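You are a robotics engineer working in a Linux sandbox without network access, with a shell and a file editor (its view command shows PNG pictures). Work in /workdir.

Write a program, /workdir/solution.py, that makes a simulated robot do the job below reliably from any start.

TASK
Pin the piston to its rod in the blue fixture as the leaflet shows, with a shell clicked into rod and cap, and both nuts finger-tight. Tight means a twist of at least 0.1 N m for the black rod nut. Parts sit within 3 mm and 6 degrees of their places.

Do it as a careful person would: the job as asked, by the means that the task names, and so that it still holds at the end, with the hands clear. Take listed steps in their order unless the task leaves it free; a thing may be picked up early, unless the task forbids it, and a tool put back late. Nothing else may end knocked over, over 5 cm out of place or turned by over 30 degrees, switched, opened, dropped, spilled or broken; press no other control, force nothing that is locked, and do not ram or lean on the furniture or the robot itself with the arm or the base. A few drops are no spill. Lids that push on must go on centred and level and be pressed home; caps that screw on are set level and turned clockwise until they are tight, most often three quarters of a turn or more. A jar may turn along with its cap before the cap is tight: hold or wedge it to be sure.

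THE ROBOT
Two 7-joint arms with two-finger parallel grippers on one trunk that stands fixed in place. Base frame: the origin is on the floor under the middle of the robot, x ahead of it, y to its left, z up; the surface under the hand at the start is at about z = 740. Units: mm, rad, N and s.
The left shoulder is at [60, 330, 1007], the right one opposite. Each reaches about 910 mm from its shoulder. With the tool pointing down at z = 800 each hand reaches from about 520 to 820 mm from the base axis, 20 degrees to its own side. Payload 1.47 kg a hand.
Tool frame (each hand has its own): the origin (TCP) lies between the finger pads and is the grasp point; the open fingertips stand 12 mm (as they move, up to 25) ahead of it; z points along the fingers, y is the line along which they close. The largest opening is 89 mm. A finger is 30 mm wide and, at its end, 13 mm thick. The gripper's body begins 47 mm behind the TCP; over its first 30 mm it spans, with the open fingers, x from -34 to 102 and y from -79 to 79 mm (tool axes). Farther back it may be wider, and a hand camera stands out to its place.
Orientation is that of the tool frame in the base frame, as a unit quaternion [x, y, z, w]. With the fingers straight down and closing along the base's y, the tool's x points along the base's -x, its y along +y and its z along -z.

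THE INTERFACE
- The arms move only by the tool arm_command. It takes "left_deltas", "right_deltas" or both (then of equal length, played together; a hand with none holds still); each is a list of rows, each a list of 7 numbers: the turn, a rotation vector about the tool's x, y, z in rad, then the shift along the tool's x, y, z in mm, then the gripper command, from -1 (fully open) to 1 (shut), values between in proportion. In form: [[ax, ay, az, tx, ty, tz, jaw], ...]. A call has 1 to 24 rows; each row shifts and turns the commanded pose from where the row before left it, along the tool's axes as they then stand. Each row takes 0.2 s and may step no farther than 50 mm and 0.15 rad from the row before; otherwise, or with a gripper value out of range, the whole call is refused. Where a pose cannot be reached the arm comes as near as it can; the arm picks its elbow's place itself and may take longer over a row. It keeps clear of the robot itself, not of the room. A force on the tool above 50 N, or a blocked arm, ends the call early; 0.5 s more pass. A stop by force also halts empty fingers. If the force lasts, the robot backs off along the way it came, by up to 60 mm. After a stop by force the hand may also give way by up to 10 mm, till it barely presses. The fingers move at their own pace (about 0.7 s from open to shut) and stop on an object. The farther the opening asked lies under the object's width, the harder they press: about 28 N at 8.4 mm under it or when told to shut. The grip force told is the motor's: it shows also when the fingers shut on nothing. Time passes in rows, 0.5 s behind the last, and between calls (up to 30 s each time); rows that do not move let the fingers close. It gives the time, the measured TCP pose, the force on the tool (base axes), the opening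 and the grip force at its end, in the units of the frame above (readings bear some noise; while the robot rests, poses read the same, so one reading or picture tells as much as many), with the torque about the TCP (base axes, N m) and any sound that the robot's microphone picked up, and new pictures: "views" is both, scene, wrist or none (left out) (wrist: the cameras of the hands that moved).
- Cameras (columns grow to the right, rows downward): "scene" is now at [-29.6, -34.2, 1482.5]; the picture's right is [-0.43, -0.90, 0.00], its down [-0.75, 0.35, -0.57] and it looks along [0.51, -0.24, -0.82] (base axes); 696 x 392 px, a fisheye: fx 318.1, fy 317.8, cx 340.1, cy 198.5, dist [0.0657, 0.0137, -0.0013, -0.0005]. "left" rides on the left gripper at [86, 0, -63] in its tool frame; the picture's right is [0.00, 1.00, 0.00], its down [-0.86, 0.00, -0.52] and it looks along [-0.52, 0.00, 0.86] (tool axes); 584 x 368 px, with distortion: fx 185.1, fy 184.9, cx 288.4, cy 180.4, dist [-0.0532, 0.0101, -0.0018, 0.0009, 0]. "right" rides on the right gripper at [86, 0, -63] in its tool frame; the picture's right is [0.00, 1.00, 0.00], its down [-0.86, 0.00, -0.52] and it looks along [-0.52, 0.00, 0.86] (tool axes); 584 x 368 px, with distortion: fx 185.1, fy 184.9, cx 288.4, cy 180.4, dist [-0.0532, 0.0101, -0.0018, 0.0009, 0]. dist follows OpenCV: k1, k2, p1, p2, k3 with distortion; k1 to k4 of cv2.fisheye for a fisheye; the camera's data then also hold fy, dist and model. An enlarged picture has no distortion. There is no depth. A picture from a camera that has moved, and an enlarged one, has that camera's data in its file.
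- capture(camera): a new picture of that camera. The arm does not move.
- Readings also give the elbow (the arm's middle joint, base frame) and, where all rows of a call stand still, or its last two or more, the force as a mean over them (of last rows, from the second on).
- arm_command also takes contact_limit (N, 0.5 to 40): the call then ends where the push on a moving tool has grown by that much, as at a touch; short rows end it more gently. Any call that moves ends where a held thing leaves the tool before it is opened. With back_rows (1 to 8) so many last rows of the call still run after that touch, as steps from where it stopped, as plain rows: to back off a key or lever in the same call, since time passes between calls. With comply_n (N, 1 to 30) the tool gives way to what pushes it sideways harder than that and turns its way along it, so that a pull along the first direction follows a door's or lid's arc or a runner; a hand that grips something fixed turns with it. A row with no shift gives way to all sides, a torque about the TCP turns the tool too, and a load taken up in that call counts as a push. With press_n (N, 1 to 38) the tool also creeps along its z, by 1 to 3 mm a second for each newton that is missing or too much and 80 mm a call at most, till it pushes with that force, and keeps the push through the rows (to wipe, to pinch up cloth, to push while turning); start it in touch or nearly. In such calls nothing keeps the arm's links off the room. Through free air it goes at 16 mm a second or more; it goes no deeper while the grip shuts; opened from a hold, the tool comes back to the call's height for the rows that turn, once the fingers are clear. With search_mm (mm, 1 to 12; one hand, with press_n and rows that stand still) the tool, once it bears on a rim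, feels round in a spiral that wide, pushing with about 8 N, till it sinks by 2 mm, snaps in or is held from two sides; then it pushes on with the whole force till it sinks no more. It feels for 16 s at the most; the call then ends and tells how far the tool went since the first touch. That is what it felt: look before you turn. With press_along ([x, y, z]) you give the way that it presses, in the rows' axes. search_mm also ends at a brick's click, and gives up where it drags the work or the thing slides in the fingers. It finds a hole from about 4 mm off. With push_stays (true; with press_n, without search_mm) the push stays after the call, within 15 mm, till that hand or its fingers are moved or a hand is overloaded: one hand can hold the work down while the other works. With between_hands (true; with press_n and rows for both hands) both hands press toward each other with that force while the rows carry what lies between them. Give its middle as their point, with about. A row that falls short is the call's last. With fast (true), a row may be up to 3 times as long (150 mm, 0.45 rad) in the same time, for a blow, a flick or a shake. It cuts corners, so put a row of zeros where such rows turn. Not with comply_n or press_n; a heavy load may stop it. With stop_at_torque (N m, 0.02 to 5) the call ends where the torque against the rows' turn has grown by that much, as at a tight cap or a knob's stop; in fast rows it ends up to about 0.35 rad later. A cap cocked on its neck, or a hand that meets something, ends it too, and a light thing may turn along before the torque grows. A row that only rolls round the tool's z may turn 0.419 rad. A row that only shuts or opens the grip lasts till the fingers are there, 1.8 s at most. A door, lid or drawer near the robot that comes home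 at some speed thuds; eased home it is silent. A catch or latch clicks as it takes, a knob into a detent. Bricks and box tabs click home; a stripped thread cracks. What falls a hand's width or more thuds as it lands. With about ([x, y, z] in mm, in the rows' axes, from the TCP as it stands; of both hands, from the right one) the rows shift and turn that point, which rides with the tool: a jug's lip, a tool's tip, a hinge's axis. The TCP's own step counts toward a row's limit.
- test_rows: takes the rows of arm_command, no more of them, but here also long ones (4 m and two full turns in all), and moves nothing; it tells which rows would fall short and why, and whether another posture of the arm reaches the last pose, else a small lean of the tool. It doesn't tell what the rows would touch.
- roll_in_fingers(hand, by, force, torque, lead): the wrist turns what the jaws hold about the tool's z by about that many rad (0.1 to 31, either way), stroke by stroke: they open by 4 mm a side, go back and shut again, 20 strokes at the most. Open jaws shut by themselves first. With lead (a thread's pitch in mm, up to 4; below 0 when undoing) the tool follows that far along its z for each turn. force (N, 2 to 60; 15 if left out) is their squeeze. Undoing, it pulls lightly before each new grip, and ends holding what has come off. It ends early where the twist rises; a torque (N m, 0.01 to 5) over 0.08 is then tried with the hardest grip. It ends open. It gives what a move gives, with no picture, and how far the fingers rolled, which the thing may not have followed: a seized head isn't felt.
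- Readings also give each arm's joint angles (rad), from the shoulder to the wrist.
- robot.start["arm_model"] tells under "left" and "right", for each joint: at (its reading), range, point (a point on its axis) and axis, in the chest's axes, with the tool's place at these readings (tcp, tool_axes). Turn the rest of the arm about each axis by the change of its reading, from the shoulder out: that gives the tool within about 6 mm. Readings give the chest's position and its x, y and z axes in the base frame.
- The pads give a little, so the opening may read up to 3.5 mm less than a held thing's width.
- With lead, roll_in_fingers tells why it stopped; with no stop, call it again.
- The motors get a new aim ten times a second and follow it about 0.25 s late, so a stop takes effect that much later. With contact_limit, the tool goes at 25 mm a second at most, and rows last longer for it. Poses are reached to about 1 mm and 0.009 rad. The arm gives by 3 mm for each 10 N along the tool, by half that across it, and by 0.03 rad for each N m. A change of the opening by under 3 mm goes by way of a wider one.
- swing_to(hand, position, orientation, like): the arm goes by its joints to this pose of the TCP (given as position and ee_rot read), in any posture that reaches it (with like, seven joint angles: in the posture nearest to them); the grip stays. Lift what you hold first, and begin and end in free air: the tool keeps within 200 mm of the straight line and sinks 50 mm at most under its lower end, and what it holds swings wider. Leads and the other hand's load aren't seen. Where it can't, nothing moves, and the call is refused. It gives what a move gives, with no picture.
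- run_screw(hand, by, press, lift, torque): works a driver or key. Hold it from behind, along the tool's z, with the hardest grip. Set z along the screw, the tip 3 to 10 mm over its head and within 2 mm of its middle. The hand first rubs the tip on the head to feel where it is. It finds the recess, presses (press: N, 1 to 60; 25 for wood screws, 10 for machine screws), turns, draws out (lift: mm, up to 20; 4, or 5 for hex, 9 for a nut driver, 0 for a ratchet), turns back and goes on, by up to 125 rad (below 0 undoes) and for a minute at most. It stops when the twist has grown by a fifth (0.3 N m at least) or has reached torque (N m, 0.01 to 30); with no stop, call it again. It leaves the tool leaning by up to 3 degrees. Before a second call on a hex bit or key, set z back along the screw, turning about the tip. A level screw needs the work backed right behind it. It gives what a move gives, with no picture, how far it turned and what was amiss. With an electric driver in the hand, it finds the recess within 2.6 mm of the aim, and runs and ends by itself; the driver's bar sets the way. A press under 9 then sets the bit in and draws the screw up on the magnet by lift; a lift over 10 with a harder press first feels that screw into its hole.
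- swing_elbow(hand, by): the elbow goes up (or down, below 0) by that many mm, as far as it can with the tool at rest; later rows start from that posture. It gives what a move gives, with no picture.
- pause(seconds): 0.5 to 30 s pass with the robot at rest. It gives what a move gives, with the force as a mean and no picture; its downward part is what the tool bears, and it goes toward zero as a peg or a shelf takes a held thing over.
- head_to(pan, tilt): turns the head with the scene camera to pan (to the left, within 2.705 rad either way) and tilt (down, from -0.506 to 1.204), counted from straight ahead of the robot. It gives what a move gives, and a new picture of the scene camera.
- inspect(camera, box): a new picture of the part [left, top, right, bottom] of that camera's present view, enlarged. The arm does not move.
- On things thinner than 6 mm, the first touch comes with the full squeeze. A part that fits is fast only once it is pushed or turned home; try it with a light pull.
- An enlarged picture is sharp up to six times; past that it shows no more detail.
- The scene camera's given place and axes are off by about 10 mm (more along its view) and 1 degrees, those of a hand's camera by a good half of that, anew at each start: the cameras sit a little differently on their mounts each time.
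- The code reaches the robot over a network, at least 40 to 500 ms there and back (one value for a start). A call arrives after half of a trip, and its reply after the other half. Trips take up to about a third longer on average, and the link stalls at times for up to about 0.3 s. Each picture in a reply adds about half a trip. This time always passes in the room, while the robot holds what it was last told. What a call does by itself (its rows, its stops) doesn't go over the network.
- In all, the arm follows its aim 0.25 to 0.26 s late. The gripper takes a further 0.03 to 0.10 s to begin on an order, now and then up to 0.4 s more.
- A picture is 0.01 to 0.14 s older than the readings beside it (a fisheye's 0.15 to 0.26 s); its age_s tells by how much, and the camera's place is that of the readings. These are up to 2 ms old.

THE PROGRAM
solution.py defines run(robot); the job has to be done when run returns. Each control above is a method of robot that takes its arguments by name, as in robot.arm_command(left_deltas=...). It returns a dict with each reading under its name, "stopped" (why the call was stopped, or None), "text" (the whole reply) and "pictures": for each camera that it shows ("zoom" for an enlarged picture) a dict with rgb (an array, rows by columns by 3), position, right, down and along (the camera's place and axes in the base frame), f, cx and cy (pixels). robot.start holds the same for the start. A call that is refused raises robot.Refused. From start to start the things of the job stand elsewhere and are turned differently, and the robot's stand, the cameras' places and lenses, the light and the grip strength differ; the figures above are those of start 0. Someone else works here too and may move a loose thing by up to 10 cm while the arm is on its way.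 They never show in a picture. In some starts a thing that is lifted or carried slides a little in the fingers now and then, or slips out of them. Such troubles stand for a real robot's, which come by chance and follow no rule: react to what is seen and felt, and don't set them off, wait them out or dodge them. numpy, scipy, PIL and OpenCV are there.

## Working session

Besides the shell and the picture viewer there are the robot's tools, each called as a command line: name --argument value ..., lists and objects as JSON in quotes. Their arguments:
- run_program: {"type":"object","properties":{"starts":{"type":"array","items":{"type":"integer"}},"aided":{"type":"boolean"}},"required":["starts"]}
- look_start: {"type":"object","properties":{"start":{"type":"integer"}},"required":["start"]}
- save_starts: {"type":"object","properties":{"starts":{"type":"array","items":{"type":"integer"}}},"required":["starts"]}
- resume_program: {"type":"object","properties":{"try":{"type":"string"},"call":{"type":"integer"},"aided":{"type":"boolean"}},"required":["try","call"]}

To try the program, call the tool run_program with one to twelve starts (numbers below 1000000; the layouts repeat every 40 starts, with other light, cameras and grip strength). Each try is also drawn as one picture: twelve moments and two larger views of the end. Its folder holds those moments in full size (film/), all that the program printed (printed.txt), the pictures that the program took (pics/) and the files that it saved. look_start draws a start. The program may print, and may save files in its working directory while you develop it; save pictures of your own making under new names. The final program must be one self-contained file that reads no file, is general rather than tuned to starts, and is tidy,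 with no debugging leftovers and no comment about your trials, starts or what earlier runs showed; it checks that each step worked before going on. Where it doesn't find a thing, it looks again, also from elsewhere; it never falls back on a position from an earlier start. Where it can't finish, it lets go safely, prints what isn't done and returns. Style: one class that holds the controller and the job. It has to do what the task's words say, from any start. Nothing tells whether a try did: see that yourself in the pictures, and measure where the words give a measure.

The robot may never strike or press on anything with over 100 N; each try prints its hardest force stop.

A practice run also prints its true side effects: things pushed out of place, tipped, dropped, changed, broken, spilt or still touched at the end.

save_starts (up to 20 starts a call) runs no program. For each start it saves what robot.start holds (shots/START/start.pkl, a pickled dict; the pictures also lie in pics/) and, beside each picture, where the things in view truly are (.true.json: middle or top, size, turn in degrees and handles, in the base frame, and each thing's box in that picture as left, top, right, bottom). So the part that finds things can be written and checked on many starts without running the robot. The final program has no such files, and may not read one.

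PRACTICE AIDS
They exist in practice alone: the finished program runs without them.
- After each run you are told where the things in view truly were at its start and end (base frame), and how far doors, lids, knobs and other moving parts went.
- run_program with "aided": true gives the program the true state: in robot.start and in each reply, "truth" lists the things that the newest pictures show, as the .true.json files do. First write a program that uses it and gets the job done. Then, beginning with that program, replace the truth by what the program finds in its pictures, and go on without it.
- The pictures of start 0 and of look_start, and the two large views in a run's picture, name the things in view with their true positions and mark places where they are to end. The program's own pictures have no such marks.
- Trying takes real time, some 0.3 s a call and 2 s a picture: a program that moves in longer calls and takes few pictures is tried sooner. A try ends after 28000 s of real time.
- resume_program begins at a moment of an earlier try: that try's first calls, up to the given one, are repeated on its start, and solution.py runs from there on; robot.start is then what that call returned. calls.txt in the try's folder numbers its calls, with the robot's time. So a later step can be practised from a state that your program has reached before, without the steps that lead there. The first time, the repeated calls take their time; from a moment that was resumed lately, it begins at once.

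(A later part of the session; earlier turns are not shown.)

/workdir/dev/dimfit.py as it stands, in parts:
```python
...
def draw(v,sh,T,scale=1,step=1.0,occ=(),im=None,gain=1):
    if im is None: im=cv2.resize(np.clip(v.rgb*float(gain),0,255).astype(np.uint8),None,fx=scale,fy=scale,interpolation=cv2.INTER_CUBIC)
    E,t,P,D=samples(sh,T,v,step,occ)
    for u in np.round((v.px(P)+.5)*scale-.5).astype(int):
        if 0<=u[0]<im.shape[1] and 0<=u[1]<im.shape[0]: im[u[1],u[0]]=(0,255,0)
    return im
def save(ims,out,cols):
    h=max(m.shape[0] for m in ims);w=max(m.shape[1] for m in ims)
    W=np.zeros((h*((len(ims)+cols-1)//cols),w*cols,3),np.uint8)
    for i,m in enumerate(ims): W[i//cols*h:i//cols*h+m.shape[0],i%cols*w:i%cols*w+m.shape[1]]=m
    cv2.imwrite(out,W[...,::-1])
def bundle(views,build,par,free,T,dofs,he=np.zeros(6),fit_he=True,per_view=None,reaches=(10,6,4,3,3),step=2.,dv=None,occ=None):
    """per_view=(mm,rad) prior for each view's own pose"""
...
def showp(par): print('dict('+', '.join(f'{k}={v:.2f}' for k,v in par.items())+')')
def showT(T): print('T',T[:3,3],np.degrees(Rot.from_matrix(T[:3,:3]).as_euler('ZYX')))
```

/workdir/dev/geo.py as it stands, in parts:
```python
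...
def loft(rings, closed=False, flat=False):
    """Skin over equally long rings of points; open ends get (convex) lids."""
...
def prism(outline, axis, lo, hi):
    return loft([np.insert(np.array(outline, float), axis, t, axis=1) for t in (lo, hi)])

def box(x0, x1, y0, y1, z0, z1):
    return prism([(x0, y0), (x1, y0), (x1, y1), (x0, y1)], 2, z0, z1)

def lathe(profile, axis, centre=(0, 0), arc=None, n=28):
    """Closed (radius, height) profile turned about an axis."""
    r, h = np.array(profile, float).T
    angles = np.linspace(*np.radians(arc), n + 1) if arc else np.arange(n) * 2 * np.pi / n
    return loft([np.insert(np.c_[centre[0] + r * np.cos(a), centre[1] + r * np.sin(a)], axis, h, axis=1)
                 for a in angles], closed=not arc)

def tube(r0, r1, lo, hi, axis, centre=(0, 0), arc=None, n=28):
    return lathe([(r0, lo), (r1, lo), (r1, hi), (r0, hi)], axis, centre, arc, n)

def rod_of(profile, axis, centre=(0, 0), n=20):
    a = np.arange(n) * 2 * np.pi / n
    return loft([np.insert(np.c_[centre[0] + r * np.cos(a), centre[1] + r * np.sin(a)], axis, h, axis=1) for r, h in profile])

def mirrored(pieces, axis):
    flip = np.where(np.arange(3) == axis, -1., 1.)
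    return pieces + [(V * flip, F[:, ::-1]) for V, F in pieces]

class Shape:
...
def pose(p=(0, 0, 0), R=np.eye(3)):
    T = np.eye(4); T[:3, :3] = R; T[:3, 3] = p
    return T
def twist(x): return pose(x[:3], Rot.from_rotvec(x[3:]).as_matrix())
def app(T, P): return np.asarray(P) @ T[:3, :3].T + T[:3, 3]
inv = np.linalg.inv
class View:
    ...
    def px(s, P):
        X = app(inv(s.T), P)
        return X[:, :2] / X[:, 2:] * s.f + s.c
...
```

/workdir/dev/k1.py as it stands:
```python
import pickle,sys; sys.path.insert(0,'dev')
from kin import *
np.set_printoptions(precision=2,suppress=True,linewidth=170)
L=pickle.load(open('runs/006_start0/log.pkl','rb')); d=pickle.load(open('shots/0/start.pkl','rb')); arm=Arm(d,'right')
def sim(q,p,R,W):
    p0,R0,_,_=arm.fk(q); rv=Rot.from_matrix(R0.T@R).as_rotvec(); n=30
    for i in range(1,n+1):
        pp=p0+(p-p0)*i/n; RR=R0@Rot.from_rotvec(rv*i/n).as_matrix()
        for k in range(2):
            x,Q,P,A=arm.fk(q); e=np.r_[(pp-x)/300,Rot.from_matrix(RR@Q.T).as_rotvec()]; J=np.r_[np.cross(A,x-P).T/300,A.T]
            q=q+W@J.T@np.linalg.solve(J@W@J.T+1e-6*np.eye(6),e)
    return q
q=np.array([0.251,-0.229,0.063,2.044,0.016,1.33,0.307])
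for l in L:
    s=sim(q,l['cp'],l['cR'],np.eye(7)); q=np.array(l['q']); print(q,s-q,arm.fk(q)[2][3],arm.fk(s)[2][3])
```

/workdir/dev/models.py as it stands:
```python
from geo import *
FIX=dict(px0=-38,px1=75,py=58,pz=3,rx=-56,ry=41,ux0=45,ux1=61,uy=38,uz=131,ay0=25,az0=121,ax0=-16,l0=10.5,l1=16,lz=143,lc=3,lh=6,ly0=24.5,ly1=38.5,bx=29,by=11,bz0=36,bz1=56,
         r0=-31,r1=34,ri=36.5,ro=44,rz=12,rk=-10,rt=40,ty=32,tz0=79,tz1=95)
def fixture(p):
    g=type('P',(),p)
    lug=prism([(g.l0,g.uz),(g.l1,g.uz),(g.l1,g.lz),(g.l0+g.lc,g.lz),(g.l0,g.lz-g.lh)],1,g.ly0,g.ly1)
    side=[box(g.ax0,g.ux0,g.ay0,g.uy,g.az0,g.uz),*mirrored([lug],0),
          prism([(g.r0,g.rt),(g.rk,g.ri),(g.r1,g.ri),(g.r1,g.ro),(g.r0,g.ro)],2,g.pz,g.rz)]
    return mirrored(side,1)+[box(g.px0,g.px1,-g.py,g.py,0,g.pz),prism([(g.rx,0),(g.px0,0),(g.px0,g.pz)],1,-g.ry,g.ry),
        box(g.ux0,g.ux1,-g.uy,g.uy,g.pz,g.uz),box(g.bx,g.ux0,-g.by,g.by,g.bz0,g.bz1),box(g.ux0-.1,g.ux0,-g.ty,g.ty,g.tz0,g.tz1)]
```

```bash
cd /workdir
cat >> dev/models.py <<'E'
SHELL=dict(ro=21.5,ri=19.5,w=8.5,a=1.)
def shell(p):
    g=type('P',(),p); return [tube(g.ri,g.ro,-g.w,g.w,0,arc=(180+g.a,360-g.a),n=20)]
def saddle(r,half,w,deep,inner):
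    """block with half bore; sections swept along the bore"""
    rings=[]
    for a in np.linspace(0,np.pi,17):
        y,z=r*np.cos(a),-r*np.sin(a); rings.append([(-w,y,z),(w,y,z),(w,y,-deep),(-w,y,-deep)])
    return loft(rings)
CAP=dict(r=21.5,L=40,w=10,hb=26,ht=29,yb=21.5,hy=31,hr=4.5)
def ring_mark(r,y,z,n=16):
    return rod_of([(r,z-.05),(r,z+.05)],2,(0,y),n)
def cap(p):
    g=type('P',(),p)
    a=np.linspace(0,np.pi,17)
    top=[(g.L,0),(g.r+.01,0)]+[(g.r*np.cos(t),-g.r*np.sin(t)) for t in a[1:-1]]+[(-g.r-.01,0),(-g.L,0)]
    rings=[]
    for i,(y,z) in enumerate(top):
        d=-g.hb if i in(0,1,len(top)-2,len(top)-1) else -g.ht
        rings.append([(-g.w,y,z),(g.w,y,z),(g.w,y,d),(-g.w,y,d)])
    return [loft(rings)]+mirrored([ring_mark(g.hr,g.hy,0),ring_mark(g.hr,g.hy,-g.hb)],1)
ROD=dict(r=21.5,R=28,L=40,w=10,hb=17,sy=31,sr=3.8,sl=42,d=120,er=13,ei=9.2,ew=10,s0=13,s1=9,sw=7)
def conrod(p):
    g=type('P',(),p)
    yb=np.sqrt(g.R**2-g.hb**2); a0=np.arcsin(g.hb/g.R)
    pairs=[((g.r,0),(g.L,0)),((g.r*np.cos(a0/3),-g.r*np.sin(a0/3)),(g.L,-g.hb)),((g.r*np.cos(a0*2/3),-g.r*np.sin(a0*2/3)),((g.L+yb)/2,-g.hb))]
    pairs+=[((g.r*np.cos(t),-g.r*np.sin(t)),(g.R*np.cos(t),-g.R*np.sin(t))) for t in np.linspace(a0,np.pi/2,6)]
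    pairs+=[((-a[0],a[1]),(-b[0],b[1])) for a,b in pairs[-2::-1]]
    big=loft([[(-g.w,*a),(g.w,*a),(g.w,*b),(-g.w,*b)] for a,b in pairs])
    return [big,tube(g.ei,g.er,-g.ew,g.ew,0,(0,-g.d),n=20),prism([(-g.s0,-23),(g.s0,-23),(g.s1,-g.d+6),(-g.s1,-g.d+6)],0,-g.sw,g.sw),
            *mirrored([rod_of([(g.sr,0),(g.sr,g.sl-1),(g.sr-1,g.sl)],2,(0,g.sy),12)],1)]
PIS=dict(R=36,h=14,Rs=36,ri=32.5,H=50,a=43,b0=11,b1=31,br=14,bi=9.3,bz=31,w0=20,w1=24,wz=44,ci=30,cz=8)
def piston(p):
    g=type('P',(),p)
    crown=lathe([(0.1,0),(g.R,0),(g.R,g.h),(g.ci,g.h),(g.ci,g.cz),(0.1,g.cz)],2,n=36)
    web=mirrored([box(g.w0,g.w1,11,26,g.cz,g.wz)],1)
    return [crown,*mirrored([tube(g.ri,g.Rs,g.h,g.H,2,arc=(90-g.a,90+g.a),n=10)],1),*mirrored([tube(g.bi,g.br,g.b0,g.b1,0,(0,g.bz),n=24),*web],0)]
PIN=dict(r=9,l=28,c=1.2,ri=5.5)
def pin(p):
    g=type('P',(),p); return [lathe([(g.ri,-g.l),(g.r-g.c,-g.l),(g.r,-g.l+g.c),(g.r,g.l-g.c),(g.r-g.c,g.l),(g.ri,g.l)],0,n=24)]
HOLD=dict(x0=-6,x1=18,by=26,bz=4,y=10,z=24,vz=14)
def holder(p):
    g=type('P',(),p); return [box(g.x0,g.x1,-g.by,g.by,0,g.bz),*mirrored([prism([(0,g.bz),(g.y,g.bz),(g.y,g.z),(0,g.vz)],0,g.x0,g.x1)],1)]
NUT=dict(fr=8.5,fh=1.8,r=7.5,h=11,ri=4.3)
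def nut(p):
    g=type('P',(),p); return [rod_of([(g.fr,0),(g.fr,g.fh)],2,n=20),rod_of([(g.r,g.fh),(g.r,g.h)],2,n=6),ring_mark(g.ri,0,g.h)]
E
cat > dev/f4.py <<'E'
from dimfit import *; from models import *
L=pickle.load(open('runs/007_start17/log.pkl','rb'))
par,T,he,dv=pickle.load(open('dev/fix2.pkl','rb')); par={k:v*.99 for k,v in par.items()}
views=[View(l['pic']) for l in L[20:27]]
T=pose([648.5,-271,740])
par,T,he,dv=bundle(views,fixture,par,[],T,[0,1,2,5],reaches=(25,15,8,5,3),step=3)
showT(T);print(he[:3],np.degrees(he[3:])); pickle.dump((par,T,he),open('dev/he17.pkl','wb'))
def Z(a): return Rot.from_euler('z',a,degrees=True).as_matrix()
rodR=Z(2)@Rot.from_euler('y',90,degrees=True).as_matrix()
jobs={'shell':(shell,SHELL,range(49,55),pose([424,-107,761.5],Z(20))),'cap':(cap,CAP,range(42,48),pose([412,-269,769],Z(-19))),
 'rod':(conrod,ROD,range(56,62),pose([594+46,-97+1.6,750],rodR)),'pin':(pin,PIN,range(35,41),pose([510,-371.5,767])),'nut':(nut,NUT,range(63,69),pose([699,-384,740],Z(110+90))),
 'holder':(holder,HOLD,range(35,41),pose([510,-371.5,740]))}
ims=[];out={}
for k,(f,p,idx,T0) in jobs.items():
    print(k); vs=[View(L[i]['pic']) for i in idx]
    occ=(lambda v:[(Shape(pin(out['pin'][0])),out['pin'][1])]) if k=='holder' else None
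    p,T,_,_=bundle(vs,f,p,[],T0,[0,1,2] ,he,False,reaches=(16,),step=1.5,occ=occ)
    p,T,_,dv=bundle(vs,f,p,[a for a in p if not(k=='cap' and a=='yb')],T,[0,1,2,3,4,5] if k in('cap','rod') else [0,1,2,5],he,False,reaches=(16,10,6,4),step=1.5,per_view=(.1,.0003),occ=occ)
    showp(p);showT(T); out[k]=(p,T)
    ims+=[draw(vs[i],Shape(f(p)),T,1,.5,gain=1.3) for i in (1,4,5)]
save(ims,'pics/m1.png',3); pickle.dump(out,open('dev/parts.pkl','wb'))
E
python3 dev/f4.py | grep -v '^1[0-9] med\|^[68] med'
```

```text
25 med [0.81 1.16 0.9  0.92 0.6  0.57 0.64] 5212
5 med [0.57 0.31 0.8  0.42 0.42 0.44 0.5 ] 5134
3 med [0.54 0.24 0.8  0.39 0.39 0.4  0.47] 5033
T [ 648.85 -270.2   738.73] [0.27 0.   0.  ]
[-2.74 -1.19 -0.19] [ 0.1   0.37 -0.28]
shell
4 med [0.29 0.27 0.3  0.28 0.34 0.39] 945
dict(ro=21.65, ri=19.73, w=8.42, a=0.35)
T [ 424.11 -106.23  760.98] [20.1  0.   0. ]
cap
4 med [0.33 0.35 0.28 0.42 0.34 0.48] 1960
dict(r=22.09, L=39.77, w=9.90, hb=26.43, ht=28.10, yb=21.50, hy=32.03, hr=4.37)
T [ 412.45 -268.15  768.58] [-18.89   0.01   0.2 ]
rod
4 med [0.31 0.3  0.25 0.23 0.25 0.22] 4052
dict(r=21.93, R=28.93, L=39.65, w=9.74, hb=17.62, sy=32.07, sr=3.60, sl=41.34, d=121.95, er=13.53, ei=9.36, ew=9.46, s0=12.98, s1=8.10, sw=6.71)
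T [641.06 -93.83 749.56] [-5.51 89.91 -7.93]
pin
4 med [0.11 0.14 0.13 0.26 0.2  0.29] 1034
dict(r=9.04, l=28.61, c=1.20, ri=5.81)
T [ 510.15 -370.61  765.74] [0.29 0.   0.  ]
nut
4 med [0.46 0.47 0.36 0.34 0.46 0.69] 757
dict(fr=8.48, fh=2.26, r=7.54, h=10.38, ri=4.32)
T [ 699.35 -383.52  739.66] [-160.08    0.      0.  ]
holder
4 med [0.47 0.45 0.44 0.64 0.68 0.84] 886
dict(x0=-5.32, x1=17.32, by=26.07, bz=5.09, y=9.09, z=24.67, vz=-0.31)
T [ 508.33 -370.62  739.11] [0.12 0.   0.  ]
```

View /workdir/pics/m1.png

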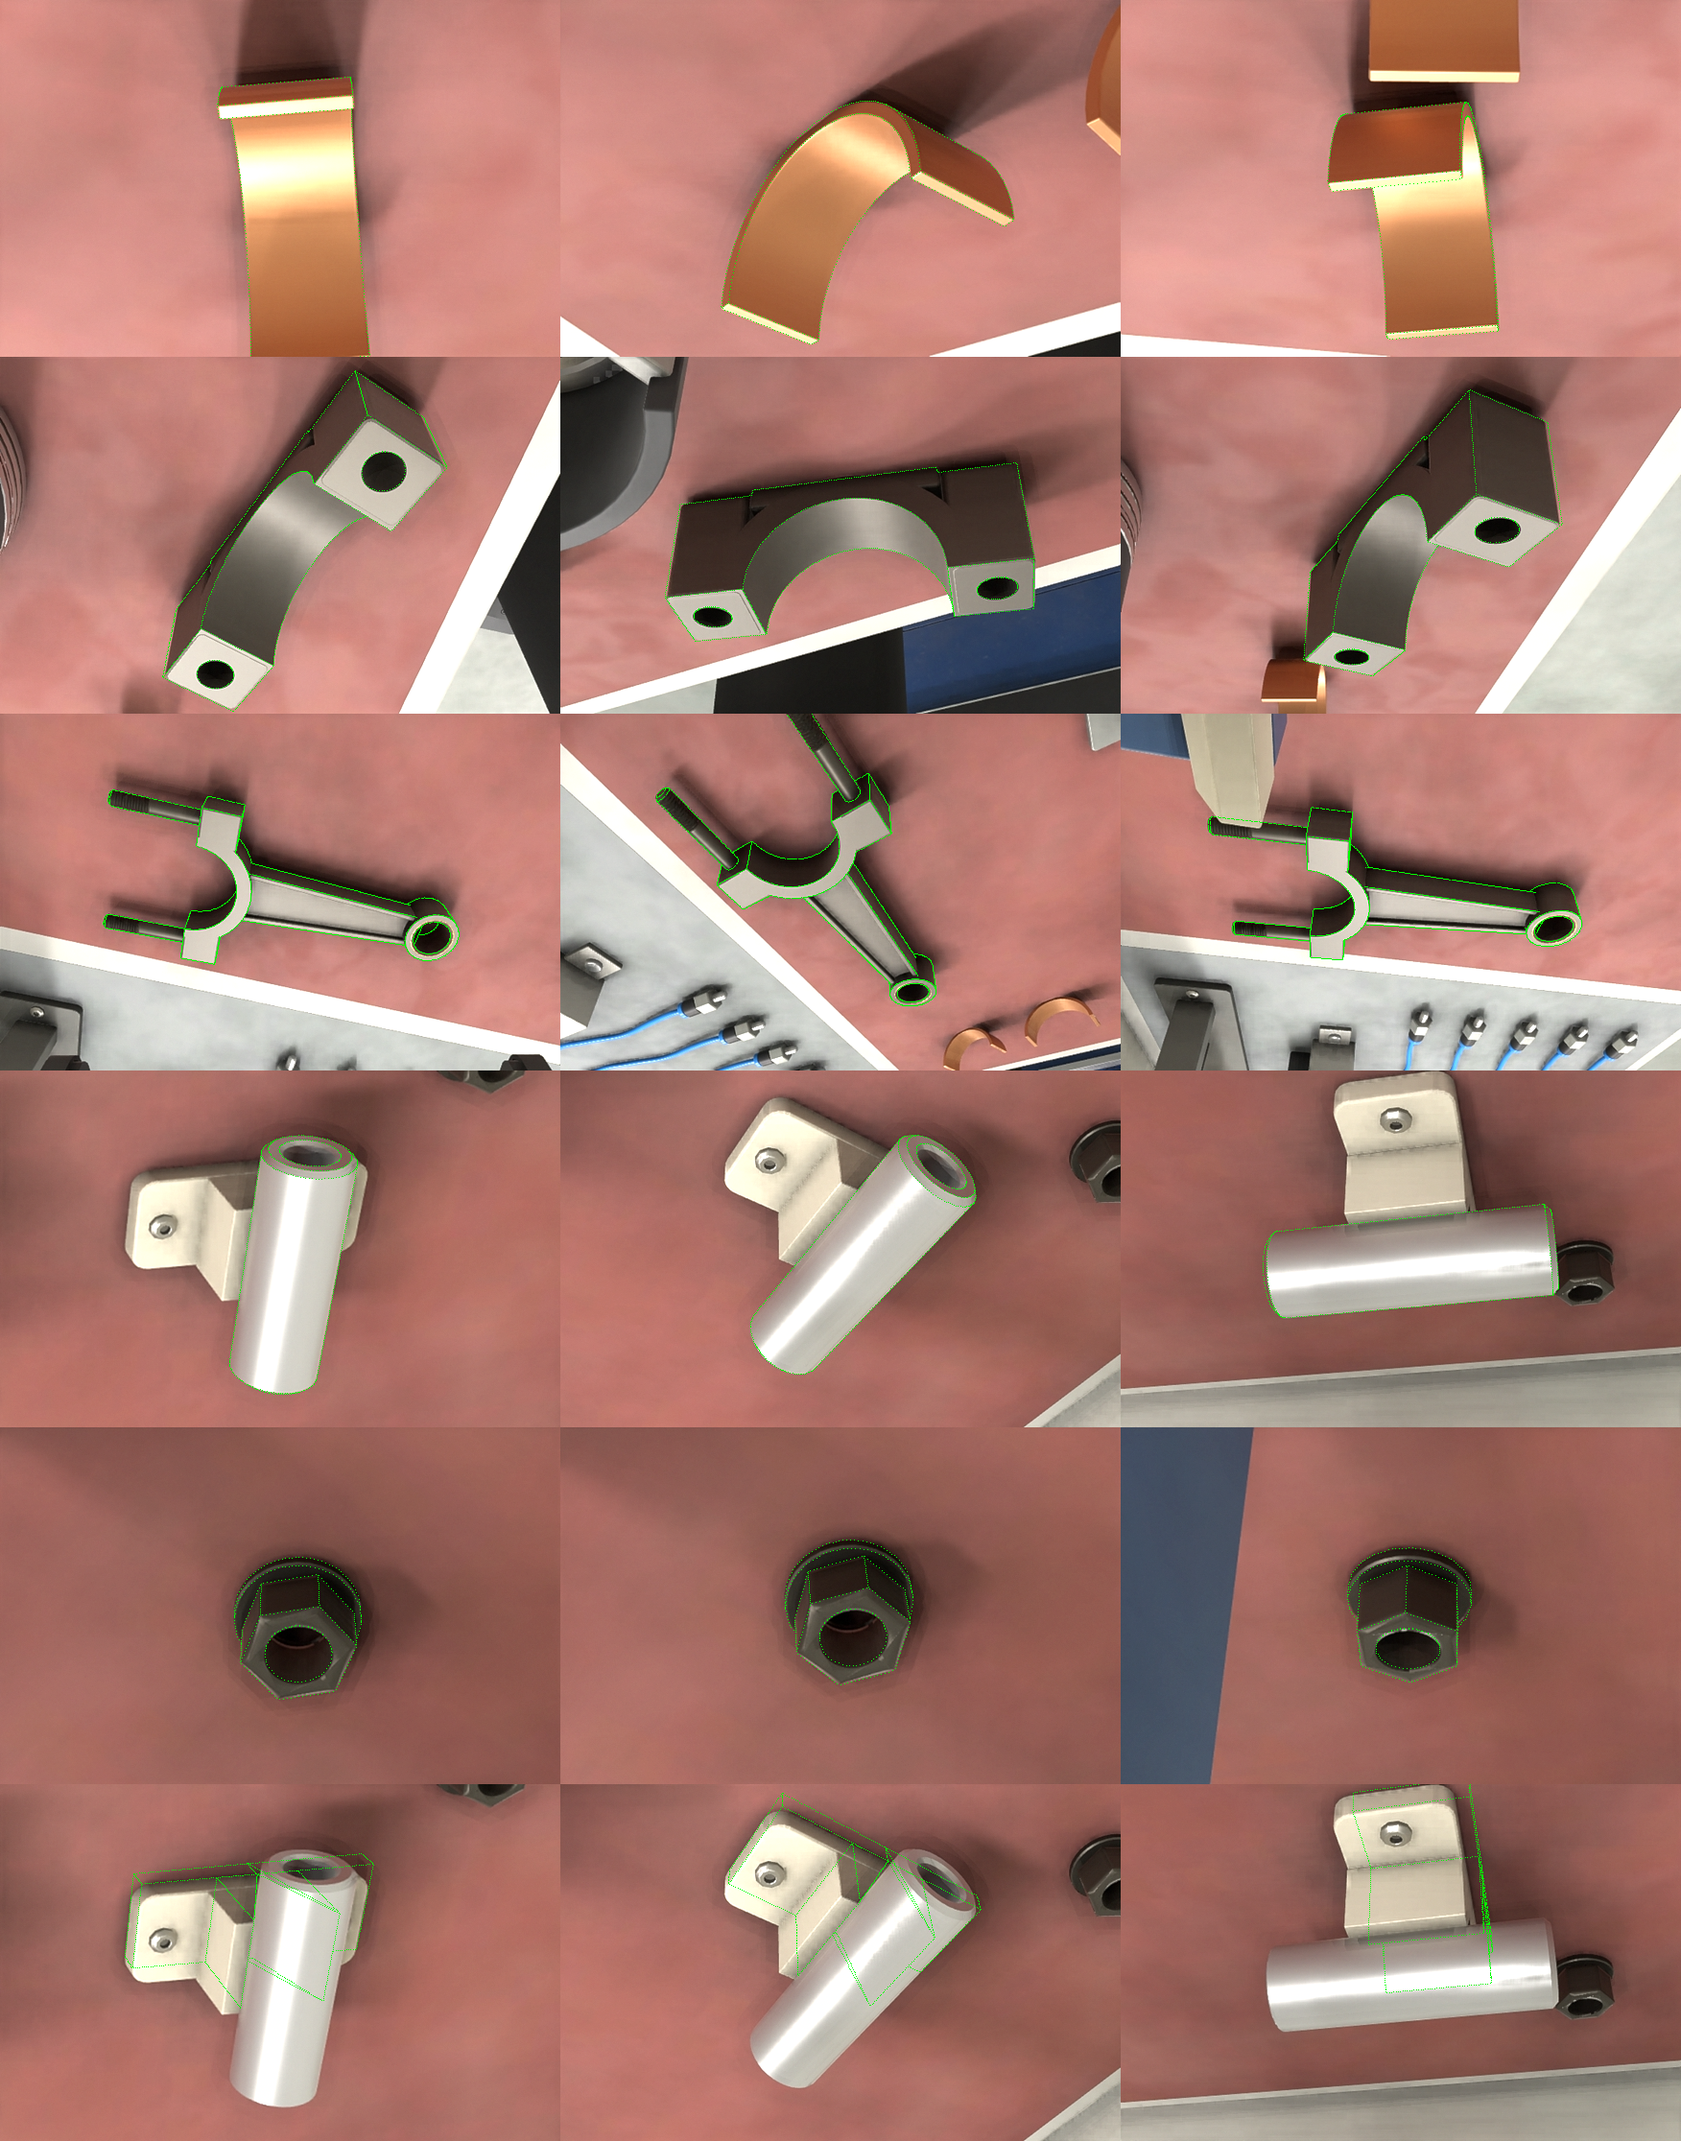

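```bash
cd /workdir
cat >> dev/models.py <<'E'
FIN=dict(w=15,t0=1.3,t1=6.5,c=2,ln=42,bw=8.5,bt=13,bb=8,pi=.7,dz=0,dg=0,dx=0)
def fingers(p,gap,tip):
    g=type('P',(),p); h=gap/2+g.dg; z=tip+g.dz
    def plate(w,z1,z0,c,y0,y1): return prism([(g.dx-w,z0),(g.dx+w,z0),(g.dx+w,z1-c),(g.dx+w-c,z1),(g.dx-w+c,z1),(g.dx-w,z1-c)],1,h+y0,h+y1)
    return mirrored([plate(g.w,z,z-g.ln,g.c,g.t0,g.t1),plate(g.w-g.pi,z-g.pi,z-g.ln+g.pi,g.c,0,g.t0),plate(g.bw,z-g.bb,z-g.ln,4,g.t1,g.bt)],1)
E
cat > dev/f5.py <<'E'
from dimfit import *; from models import *
import json,glob
from PIL import Image
def load(f):
    d=json.load(open(f[:-4]+'.json')); d['rgb']=np.array(Image.open(f).convert('RGB')); return d
def Z(a): return Rot.from_euler('z',a,degrees=True).as_matrix()
he0=np.r_[5.3,-2.37,-1.0,np.radians([-.03,-.09,-.44])]
L=pickle.load(open('runs/007_start17/log.pkl','rb')); _,_,he=pickle.load(open('dev/he17.pkl','rb'))
vs=[View(load(f'runs/005_start0/pics/{n}_zoom.png')) for n in ['040','045','049']]
p,T,_,_=bundle(vs,piston,dict(PIS,bz=28),[],pose([338.3,-301.5,739.3],Z(11)),[0,1,5],he0,False,reaches=(20,),step=1.5)
p,T,_,_=bundle(vs,piston,p,list(p),T,[0,1,5],he0,False,reaches=(20,14,10,6,4),step=1.5,per_view=(.1,.0003))
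showp(p);showT(T); ims=[draw(v,Shape(piston(p)),T,1,.5,gain=1.3) for v in vs]
CAM=pose([86,0,-63],Rot.from_matrix(np.array([[0,1,0],[-0.8551,0,-0.5185],[-0.5185,0,0.8551]]).T).as_matrix())
for k,i in enumerate([0,2,4,6,8,10]):
    v=View(L[i]['pic']); v.given=CAM; gap=L[i]['gap']; tip=[12,19,22.5,24,24.5,24.5][k]
    f=lambda p:fingers(p,gap,tip)
    p,T,_,_=bundle([v],f,FIN,['dz','dg'],np.eye(4),[],he,False,reaches=(16,10,6),step=1.)
    p,T,_,_=bundle([v],f,p,['dz','dg','t1','bt','bb','ln'],np.eye(4),[1],he,False,reaches=(6,4),step=1.)
    print(gap,tip+p['dz'],T[1,3]);showp(p)
    if k in(0,2,4): ims.append(draw(v,Shape(f(p)),T,1,.5,gain=2))
save(ims,'pics/m1.png',3)
E
python3 dev/f5.py | grep -v ' med'
```

```text
dict(R=36.01, h=16.01, Rs=35.88, ri=32.18, H=49.28, a=41.62, b0=10.84, b1=30.50, br=14.51, bi=9.96, bz=27.48, w0=19.59, w1=23.46, wz=43.31, ci=28.80, cz=11.59)
T [ 338.04 -301.6   739.3 ] [10.69  0.    0.  ]
89.1 11.607008124808946 0.2420394722804161
dict(w=15.00, t0=1.30, t1=6.39, c=2.00, ln=41.16, bw=8.50, bt=12.92, bb=7.58, pi=0.70, dz=-0.39, dg=0.52, dx=0.00)
66.9 18.230061323009817 0.23050461043730605
dict(w=15.00, t0=1.30, t1=6.65, c=2.00, ln=41.06, bw=8.50, bt=12.62, bb=8.35, pi=0.70, dz=-0.77, dg=0.41, dx=0.00)
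44.8 22.109666920885886 0.15467659742657677
dict(w=15.00, t0=1.30, t1=6.91, c=2.00, ln=41.12, bw=8.50, bt=12.98, bb=7.94, pi=0.70, dz=-0.39, dg=0.06, dx=0.00)
21.9 23.958590666433956 0.2539541729626932
dict(w=15.00, t0=1.30, t1=6.79, c=2.00, ln=41.53, bw=8.50, bt=13.30, bb=8.15, pi=0.70, dz=-0.04, dg=0.28, dx=0.00)
10.9 23.97517718222268 0.2707700464240763
dict(w=15.00, t0=1.30, t1=6.51, c=2.00, ln=41.84, bw=8.50, bt=13.10, bb=8.24, pi=0.70, dz=-0.52, dg=0.51, dx=0.00)
0.0 23.007892483277374 -0.03555943328446825
dict(w=15.00, t0=1.30, t1=6.37, c=2.00, ln=41.53, bw=8.50, bt=13.05, bb=8.01, pi=0.70, dz=-1.49, dg=0.26, dx=0.00)
```

View /workdir/pics/m1.png

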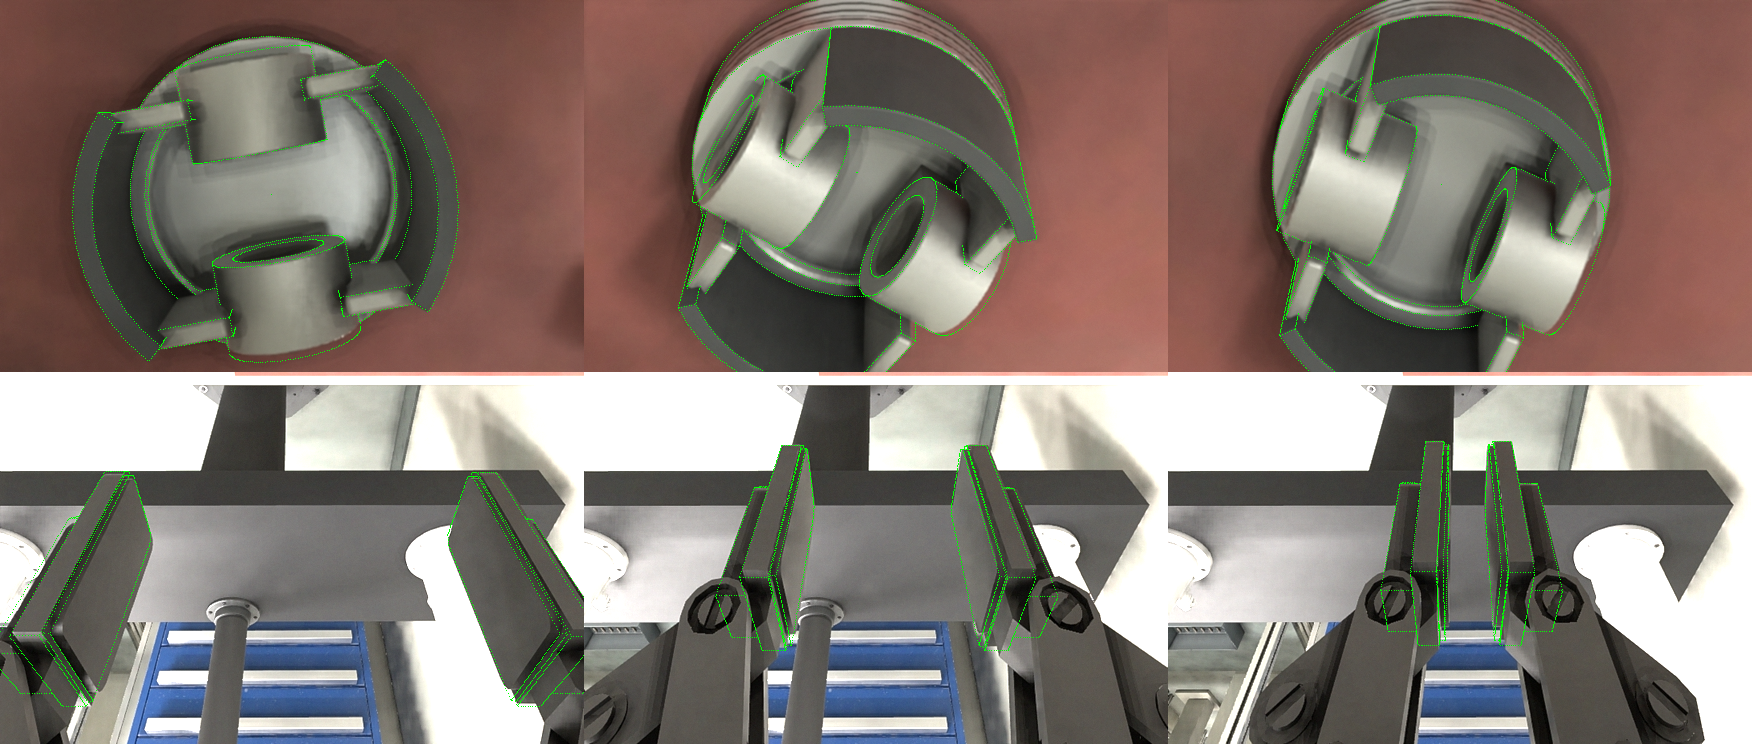

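```bash
cd /workdir
cat > dev/f6.py <<'E'
from dimfit import *; from models import *
import json,glob
from PIL import Image
def load(f):
    d=json.load(open(f[:-4]+'.json')); d['rgb']=np.array(Image.open(f).convert('RGB')); return d
he0=np.r_[5.3,-2.37,-1.0,np.radians([-.03,-.09,-.44])]
F=np.array([548.8,-270.5,739.3])
def und(d,he):
    v=View(d); v.T=v.given@twist(he); K=np.array([[d['f'],0,d['cx']],[0,d['fy'],d['cy']],[0,0,1]])
    K2=K.copy(); K2[:2]*=1.5; K2[1,1]=K2[0,0]
    v.rgb=cv2.undistort(d['rgb'],K,np.array(d['dist']),None,K) ; m=cv2.initUndistortRectifyMap(K,np.array(d['dist']),None,K2,(876,552),cv2.CV_32FC1)
    v.rgb=cv2.remap(d['rgb'],m[0],m[1],cv2.INTER_CUBIC); v.f=K2[0,0]; v.c=K2[:2,2]; return v
fs=sorted(glob.glob('runs/006_start0/pics/*right.png'))[1:]
ims=[]
def line(im,v,a,b,c):
    P=F+np.linspace(a,b,300); X=app(inv(v.T),P); 
    for u in v.px(P)[X[:,2]>10].astype(int):
        if 0<=u[0]<im.shape[1] and 0<=u[1]<im.shape[0]: im[u[1],u[0]]=c
def wbox(im,v,x0,x1,y0,y1,z0,z1,c):
    for y in(y0,y1):
        for z in(z0,z1): line(im,v,(x0,y,z),(x1,y,z),c)
    for x in(x0,x1):
        for z in(z0,z1): line(im,v,(x,y0,z),(x,y1,z),c)
        for y in(y0,y1): line(im,v,(x,y,z0),(x,y,z1),c)
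exec(open('dev/room.txt').read())
for i in [0,2,5,6,8,10]:
    v=und(load(fs[i]),he0); im=v.rgb.copy()
    for b,c in BOX: wbox(im,v,*b,c)
    ims.append(im)
save(ims,'pics/m1.png',2)
E
cat > dev/room.txt <<'E'
BOX=[((-280,125,-240,270,0,0),(0,255,0)),((135,200,-255,700,0,60),(255,255,0)),((-280,260,-255,-255,0,300),(0,255,255)),((205,255,-210,210,63,363),(255,0,255))]
E
python3 dev/f6.py
```

```text
(no output)
```

View /workdir/pics/m1.png

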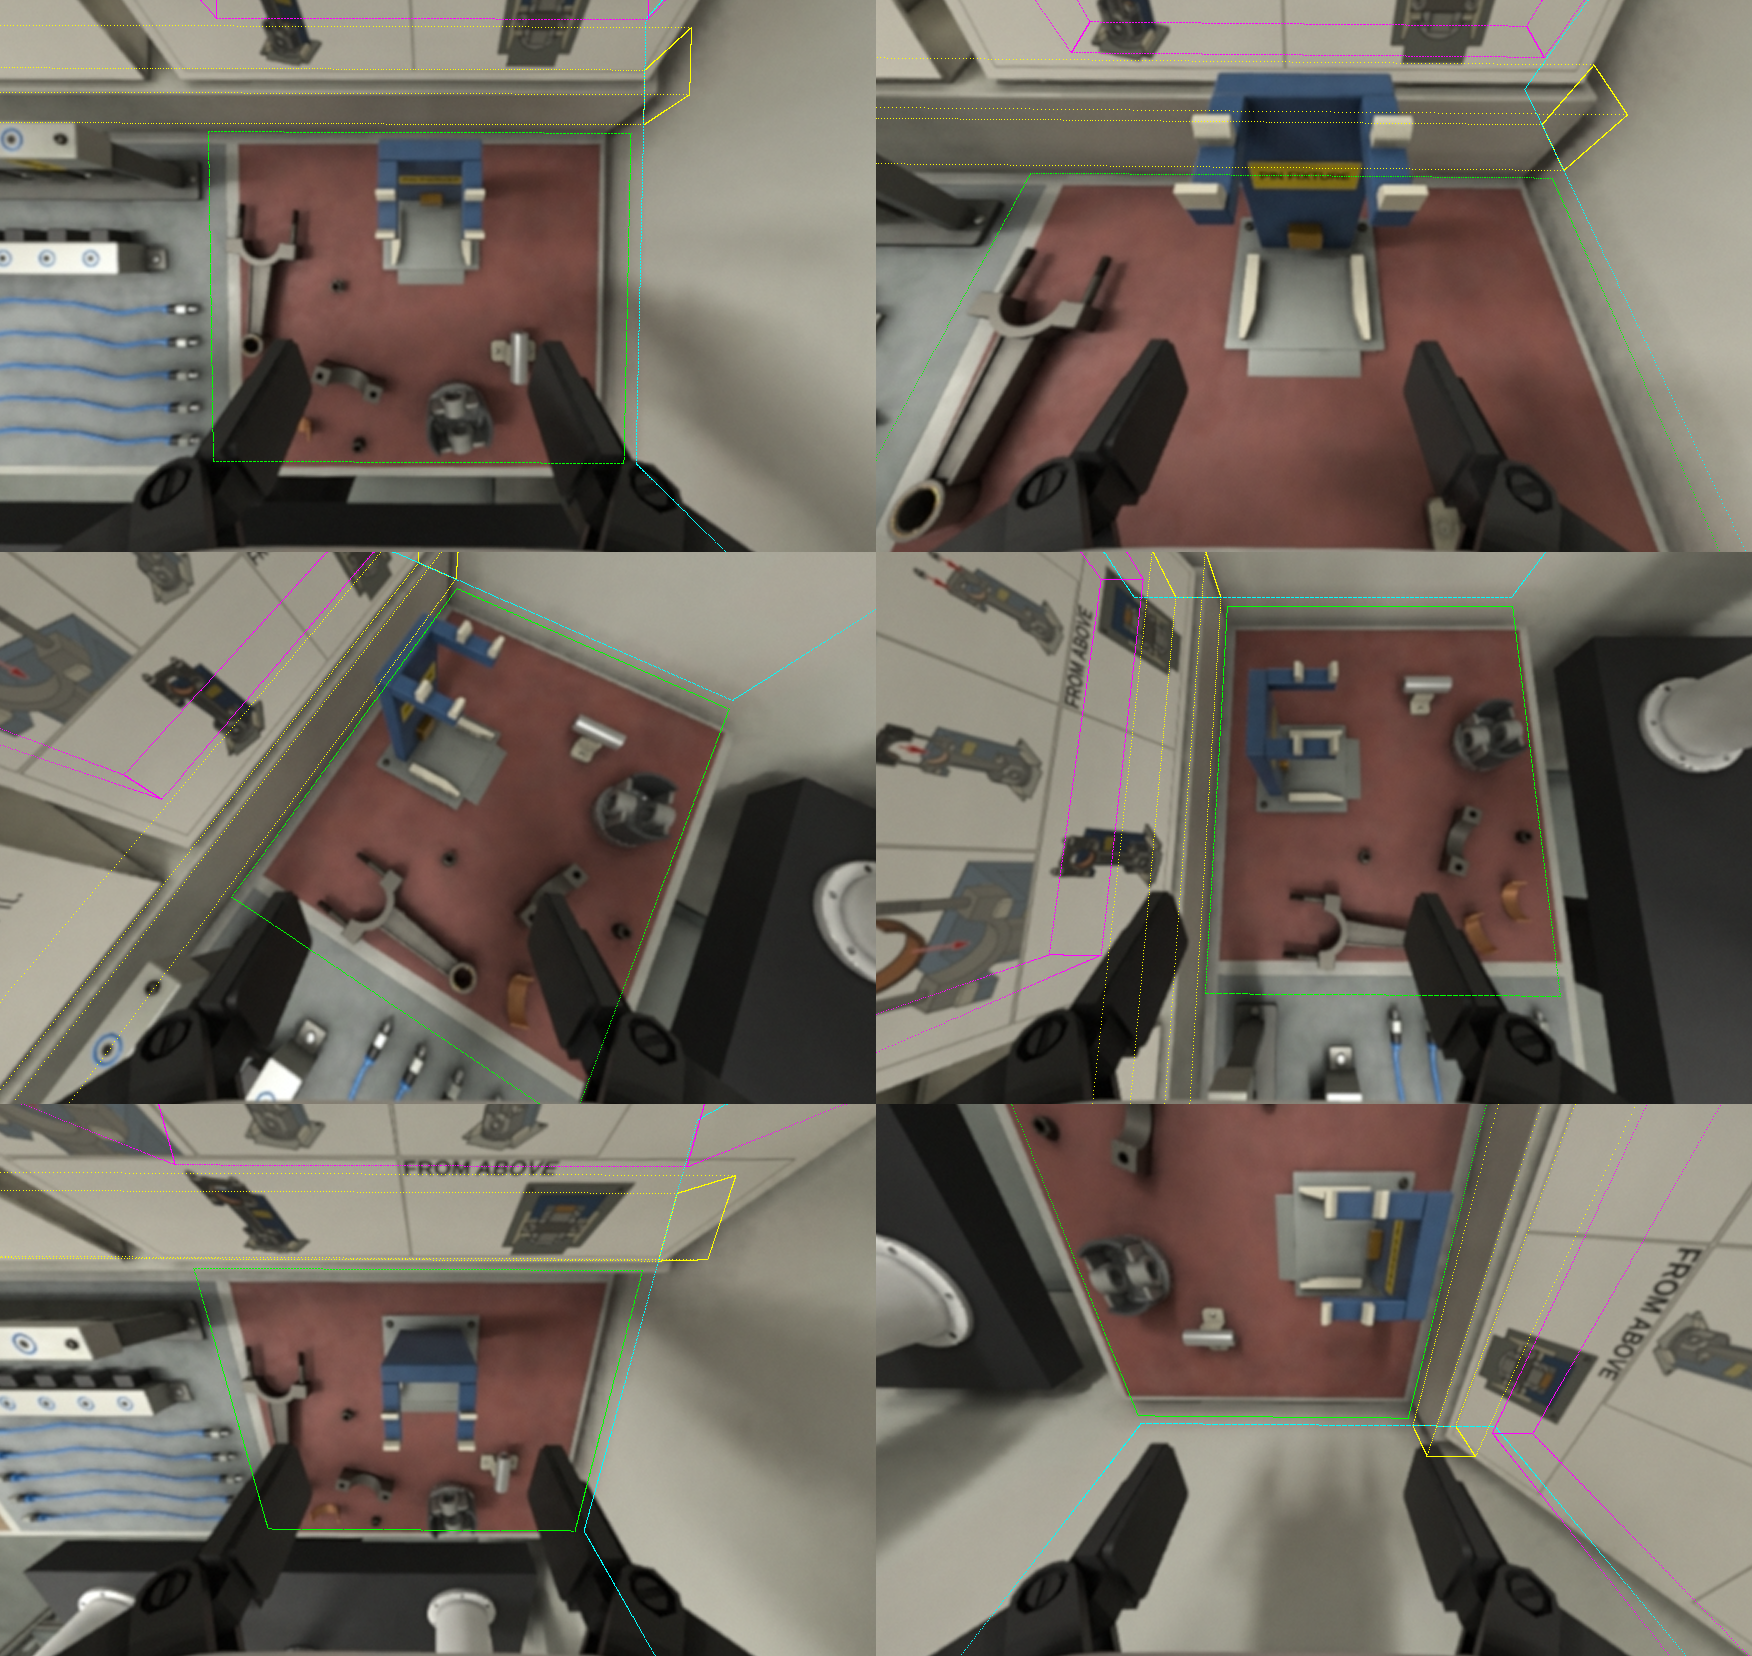

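```bash
cd /workdir; cat > dev/f7.py <<'E'
exec(open('dev/f6.py').read().split('exec(')[0])
V=[und(load(fs[i]),he0) for i in [0,2,5,6,8,10]]
def tri(obs):
    A=np.zeros((3,3));b=np.zeros(3)
    for v,uv in obs:
        d=v.T[:3,:3]@np.r_[(np.array(uv)-v.c)/v.f,1];d/=np.linalg.norm(d);M=np.eye(3)-np.outer(d,d);A+=M;b+=M@v.T[:3,3]
    return np.linalg.solve(A,b)
def T(n,*pts): print(n,(tri([(V[y//552*2+x//876],(x%876,y%552)) for x,y in pts])-F).round())
T('mat BR',(601,145),(1519,184),(454,612),(1235,630),(610,1282),(1406,1396))
T('mat BL',(239,145),(1066,186),(263,877),(1219,961),(230,1283))
T('mat FR',(722,735),(1518,630),(1130,1396))
T('ledge R top',(1597,98),(1440,1442),(661,95))
T('leaf BL',(182,80),(996,78),(205,848),(145,1260))
T('leaf BR',(655,80),(1586,78),(1452,1442))
T('manifold a',(118,243),(152,1388),(280,1060))
T('manifold b',(118,272),(146,1415),(302,1080))
T('bar a',(75,125),(92,1330),(150,960))
T('bar b',(80,153),(82,1358),(182,990))
T('bar foot',(201,197),(201,1339),(982,245))
T('leaf mid',(1048,840),(410,1163),(1528,1244))
# gripper envelope from the left camera's pictures (plane through the tool axis)
L=pickle.load(open('runs/007_start17/log.pkl','rb'))
def env(i,axis,pts):
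    l=L[i];v=View(l['pic']);M=inv(pose(l['p'],l['R']))@v.T
    for uv in pts:
        d=M[:3,:3]@np.r_[(np.array(uv)-v.c)/v.f,1];print(uv,(M[:3,3]-d*M[axis,3]/d[axis]).round())
env(12,1,[(300,36),(233,150),(233,199),(262,150),(277,118),(322,118),(257,235),(344,235),(257,280),(344,280),(386,149),(407,130),(429,155),(410,172),(345,200),(165,330),(340,370)])
print()
env(13,0,[(240,40),(199,134),(240,160),(213,110),(238,118),(362,118),(245,240),(258,280),(345,280),(239,250),(284,152),(322,152)])
E
python3 dev/f7.py
```

```text
mat BR [ 112. -203.    0.]
mat BL [111. 235.  -3.]
mat FR [-292. -213.  -13.]
ledge R top [ 130. -213.   76.]
leaf BL [129. 224.  87.]
leaf BR [ 137. -200.   86.]
manifold a [-15. 351.  23.]
manifold b [-44. 345.  37.]
bar a [ 78. 286. 111.]
bar b [ 54. 295. 108.]
bar foot [ 45. 281.   1.]
leaf mid [189.  42.  98.]
(300, 36) [ 5.  0. 16.]
(233, 150) [-52.   0. -83.]
(233, 199) [ -52.    0. -124.]
(262, 150) [-28.   0. -83.]
(277, 118) [-15.   0. -56.]
(322, 118) [ 24.   0. -56.]
(257, 235) [ -31.    0. -154.]
(344, 235) [  42.    0. -154.]
(257, 280) [ -31.    0. -191.]
(344, 280) [  42.    0. -191.]
(386, 149) [ 79.   0. -82.]
(407, 130) [ 98.   0. -66.]
(429, 155) [116.   0. -88.]
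(410, 172) [ 100.    0. -102.]
(345, 200) [  43.    0. -125.]
(165, 330) [-108.    0. -231.]
(340, 370) [  38.    0. -263.]

(240, 40) [  0. -48.  11.]
(199, 134) [  0. -83. -70.]
(240, 160) [  0. -47. -93.]
(213, 110) [  0. -71. -50.]
(238, 118) [  0. -49. -57.]
(362, 118) [  0.  58. -57.]
(245, 240) [   0.  -42. -160.]
(258, 280) [   0.  -31. -192.]
(345, 280) [   0.   42. -192.]
(239, 250) [   0.  -47. -168.]
(284, 152) [  0.  -9. -86.]
(322, 152) [  0.  23. -86.]
```

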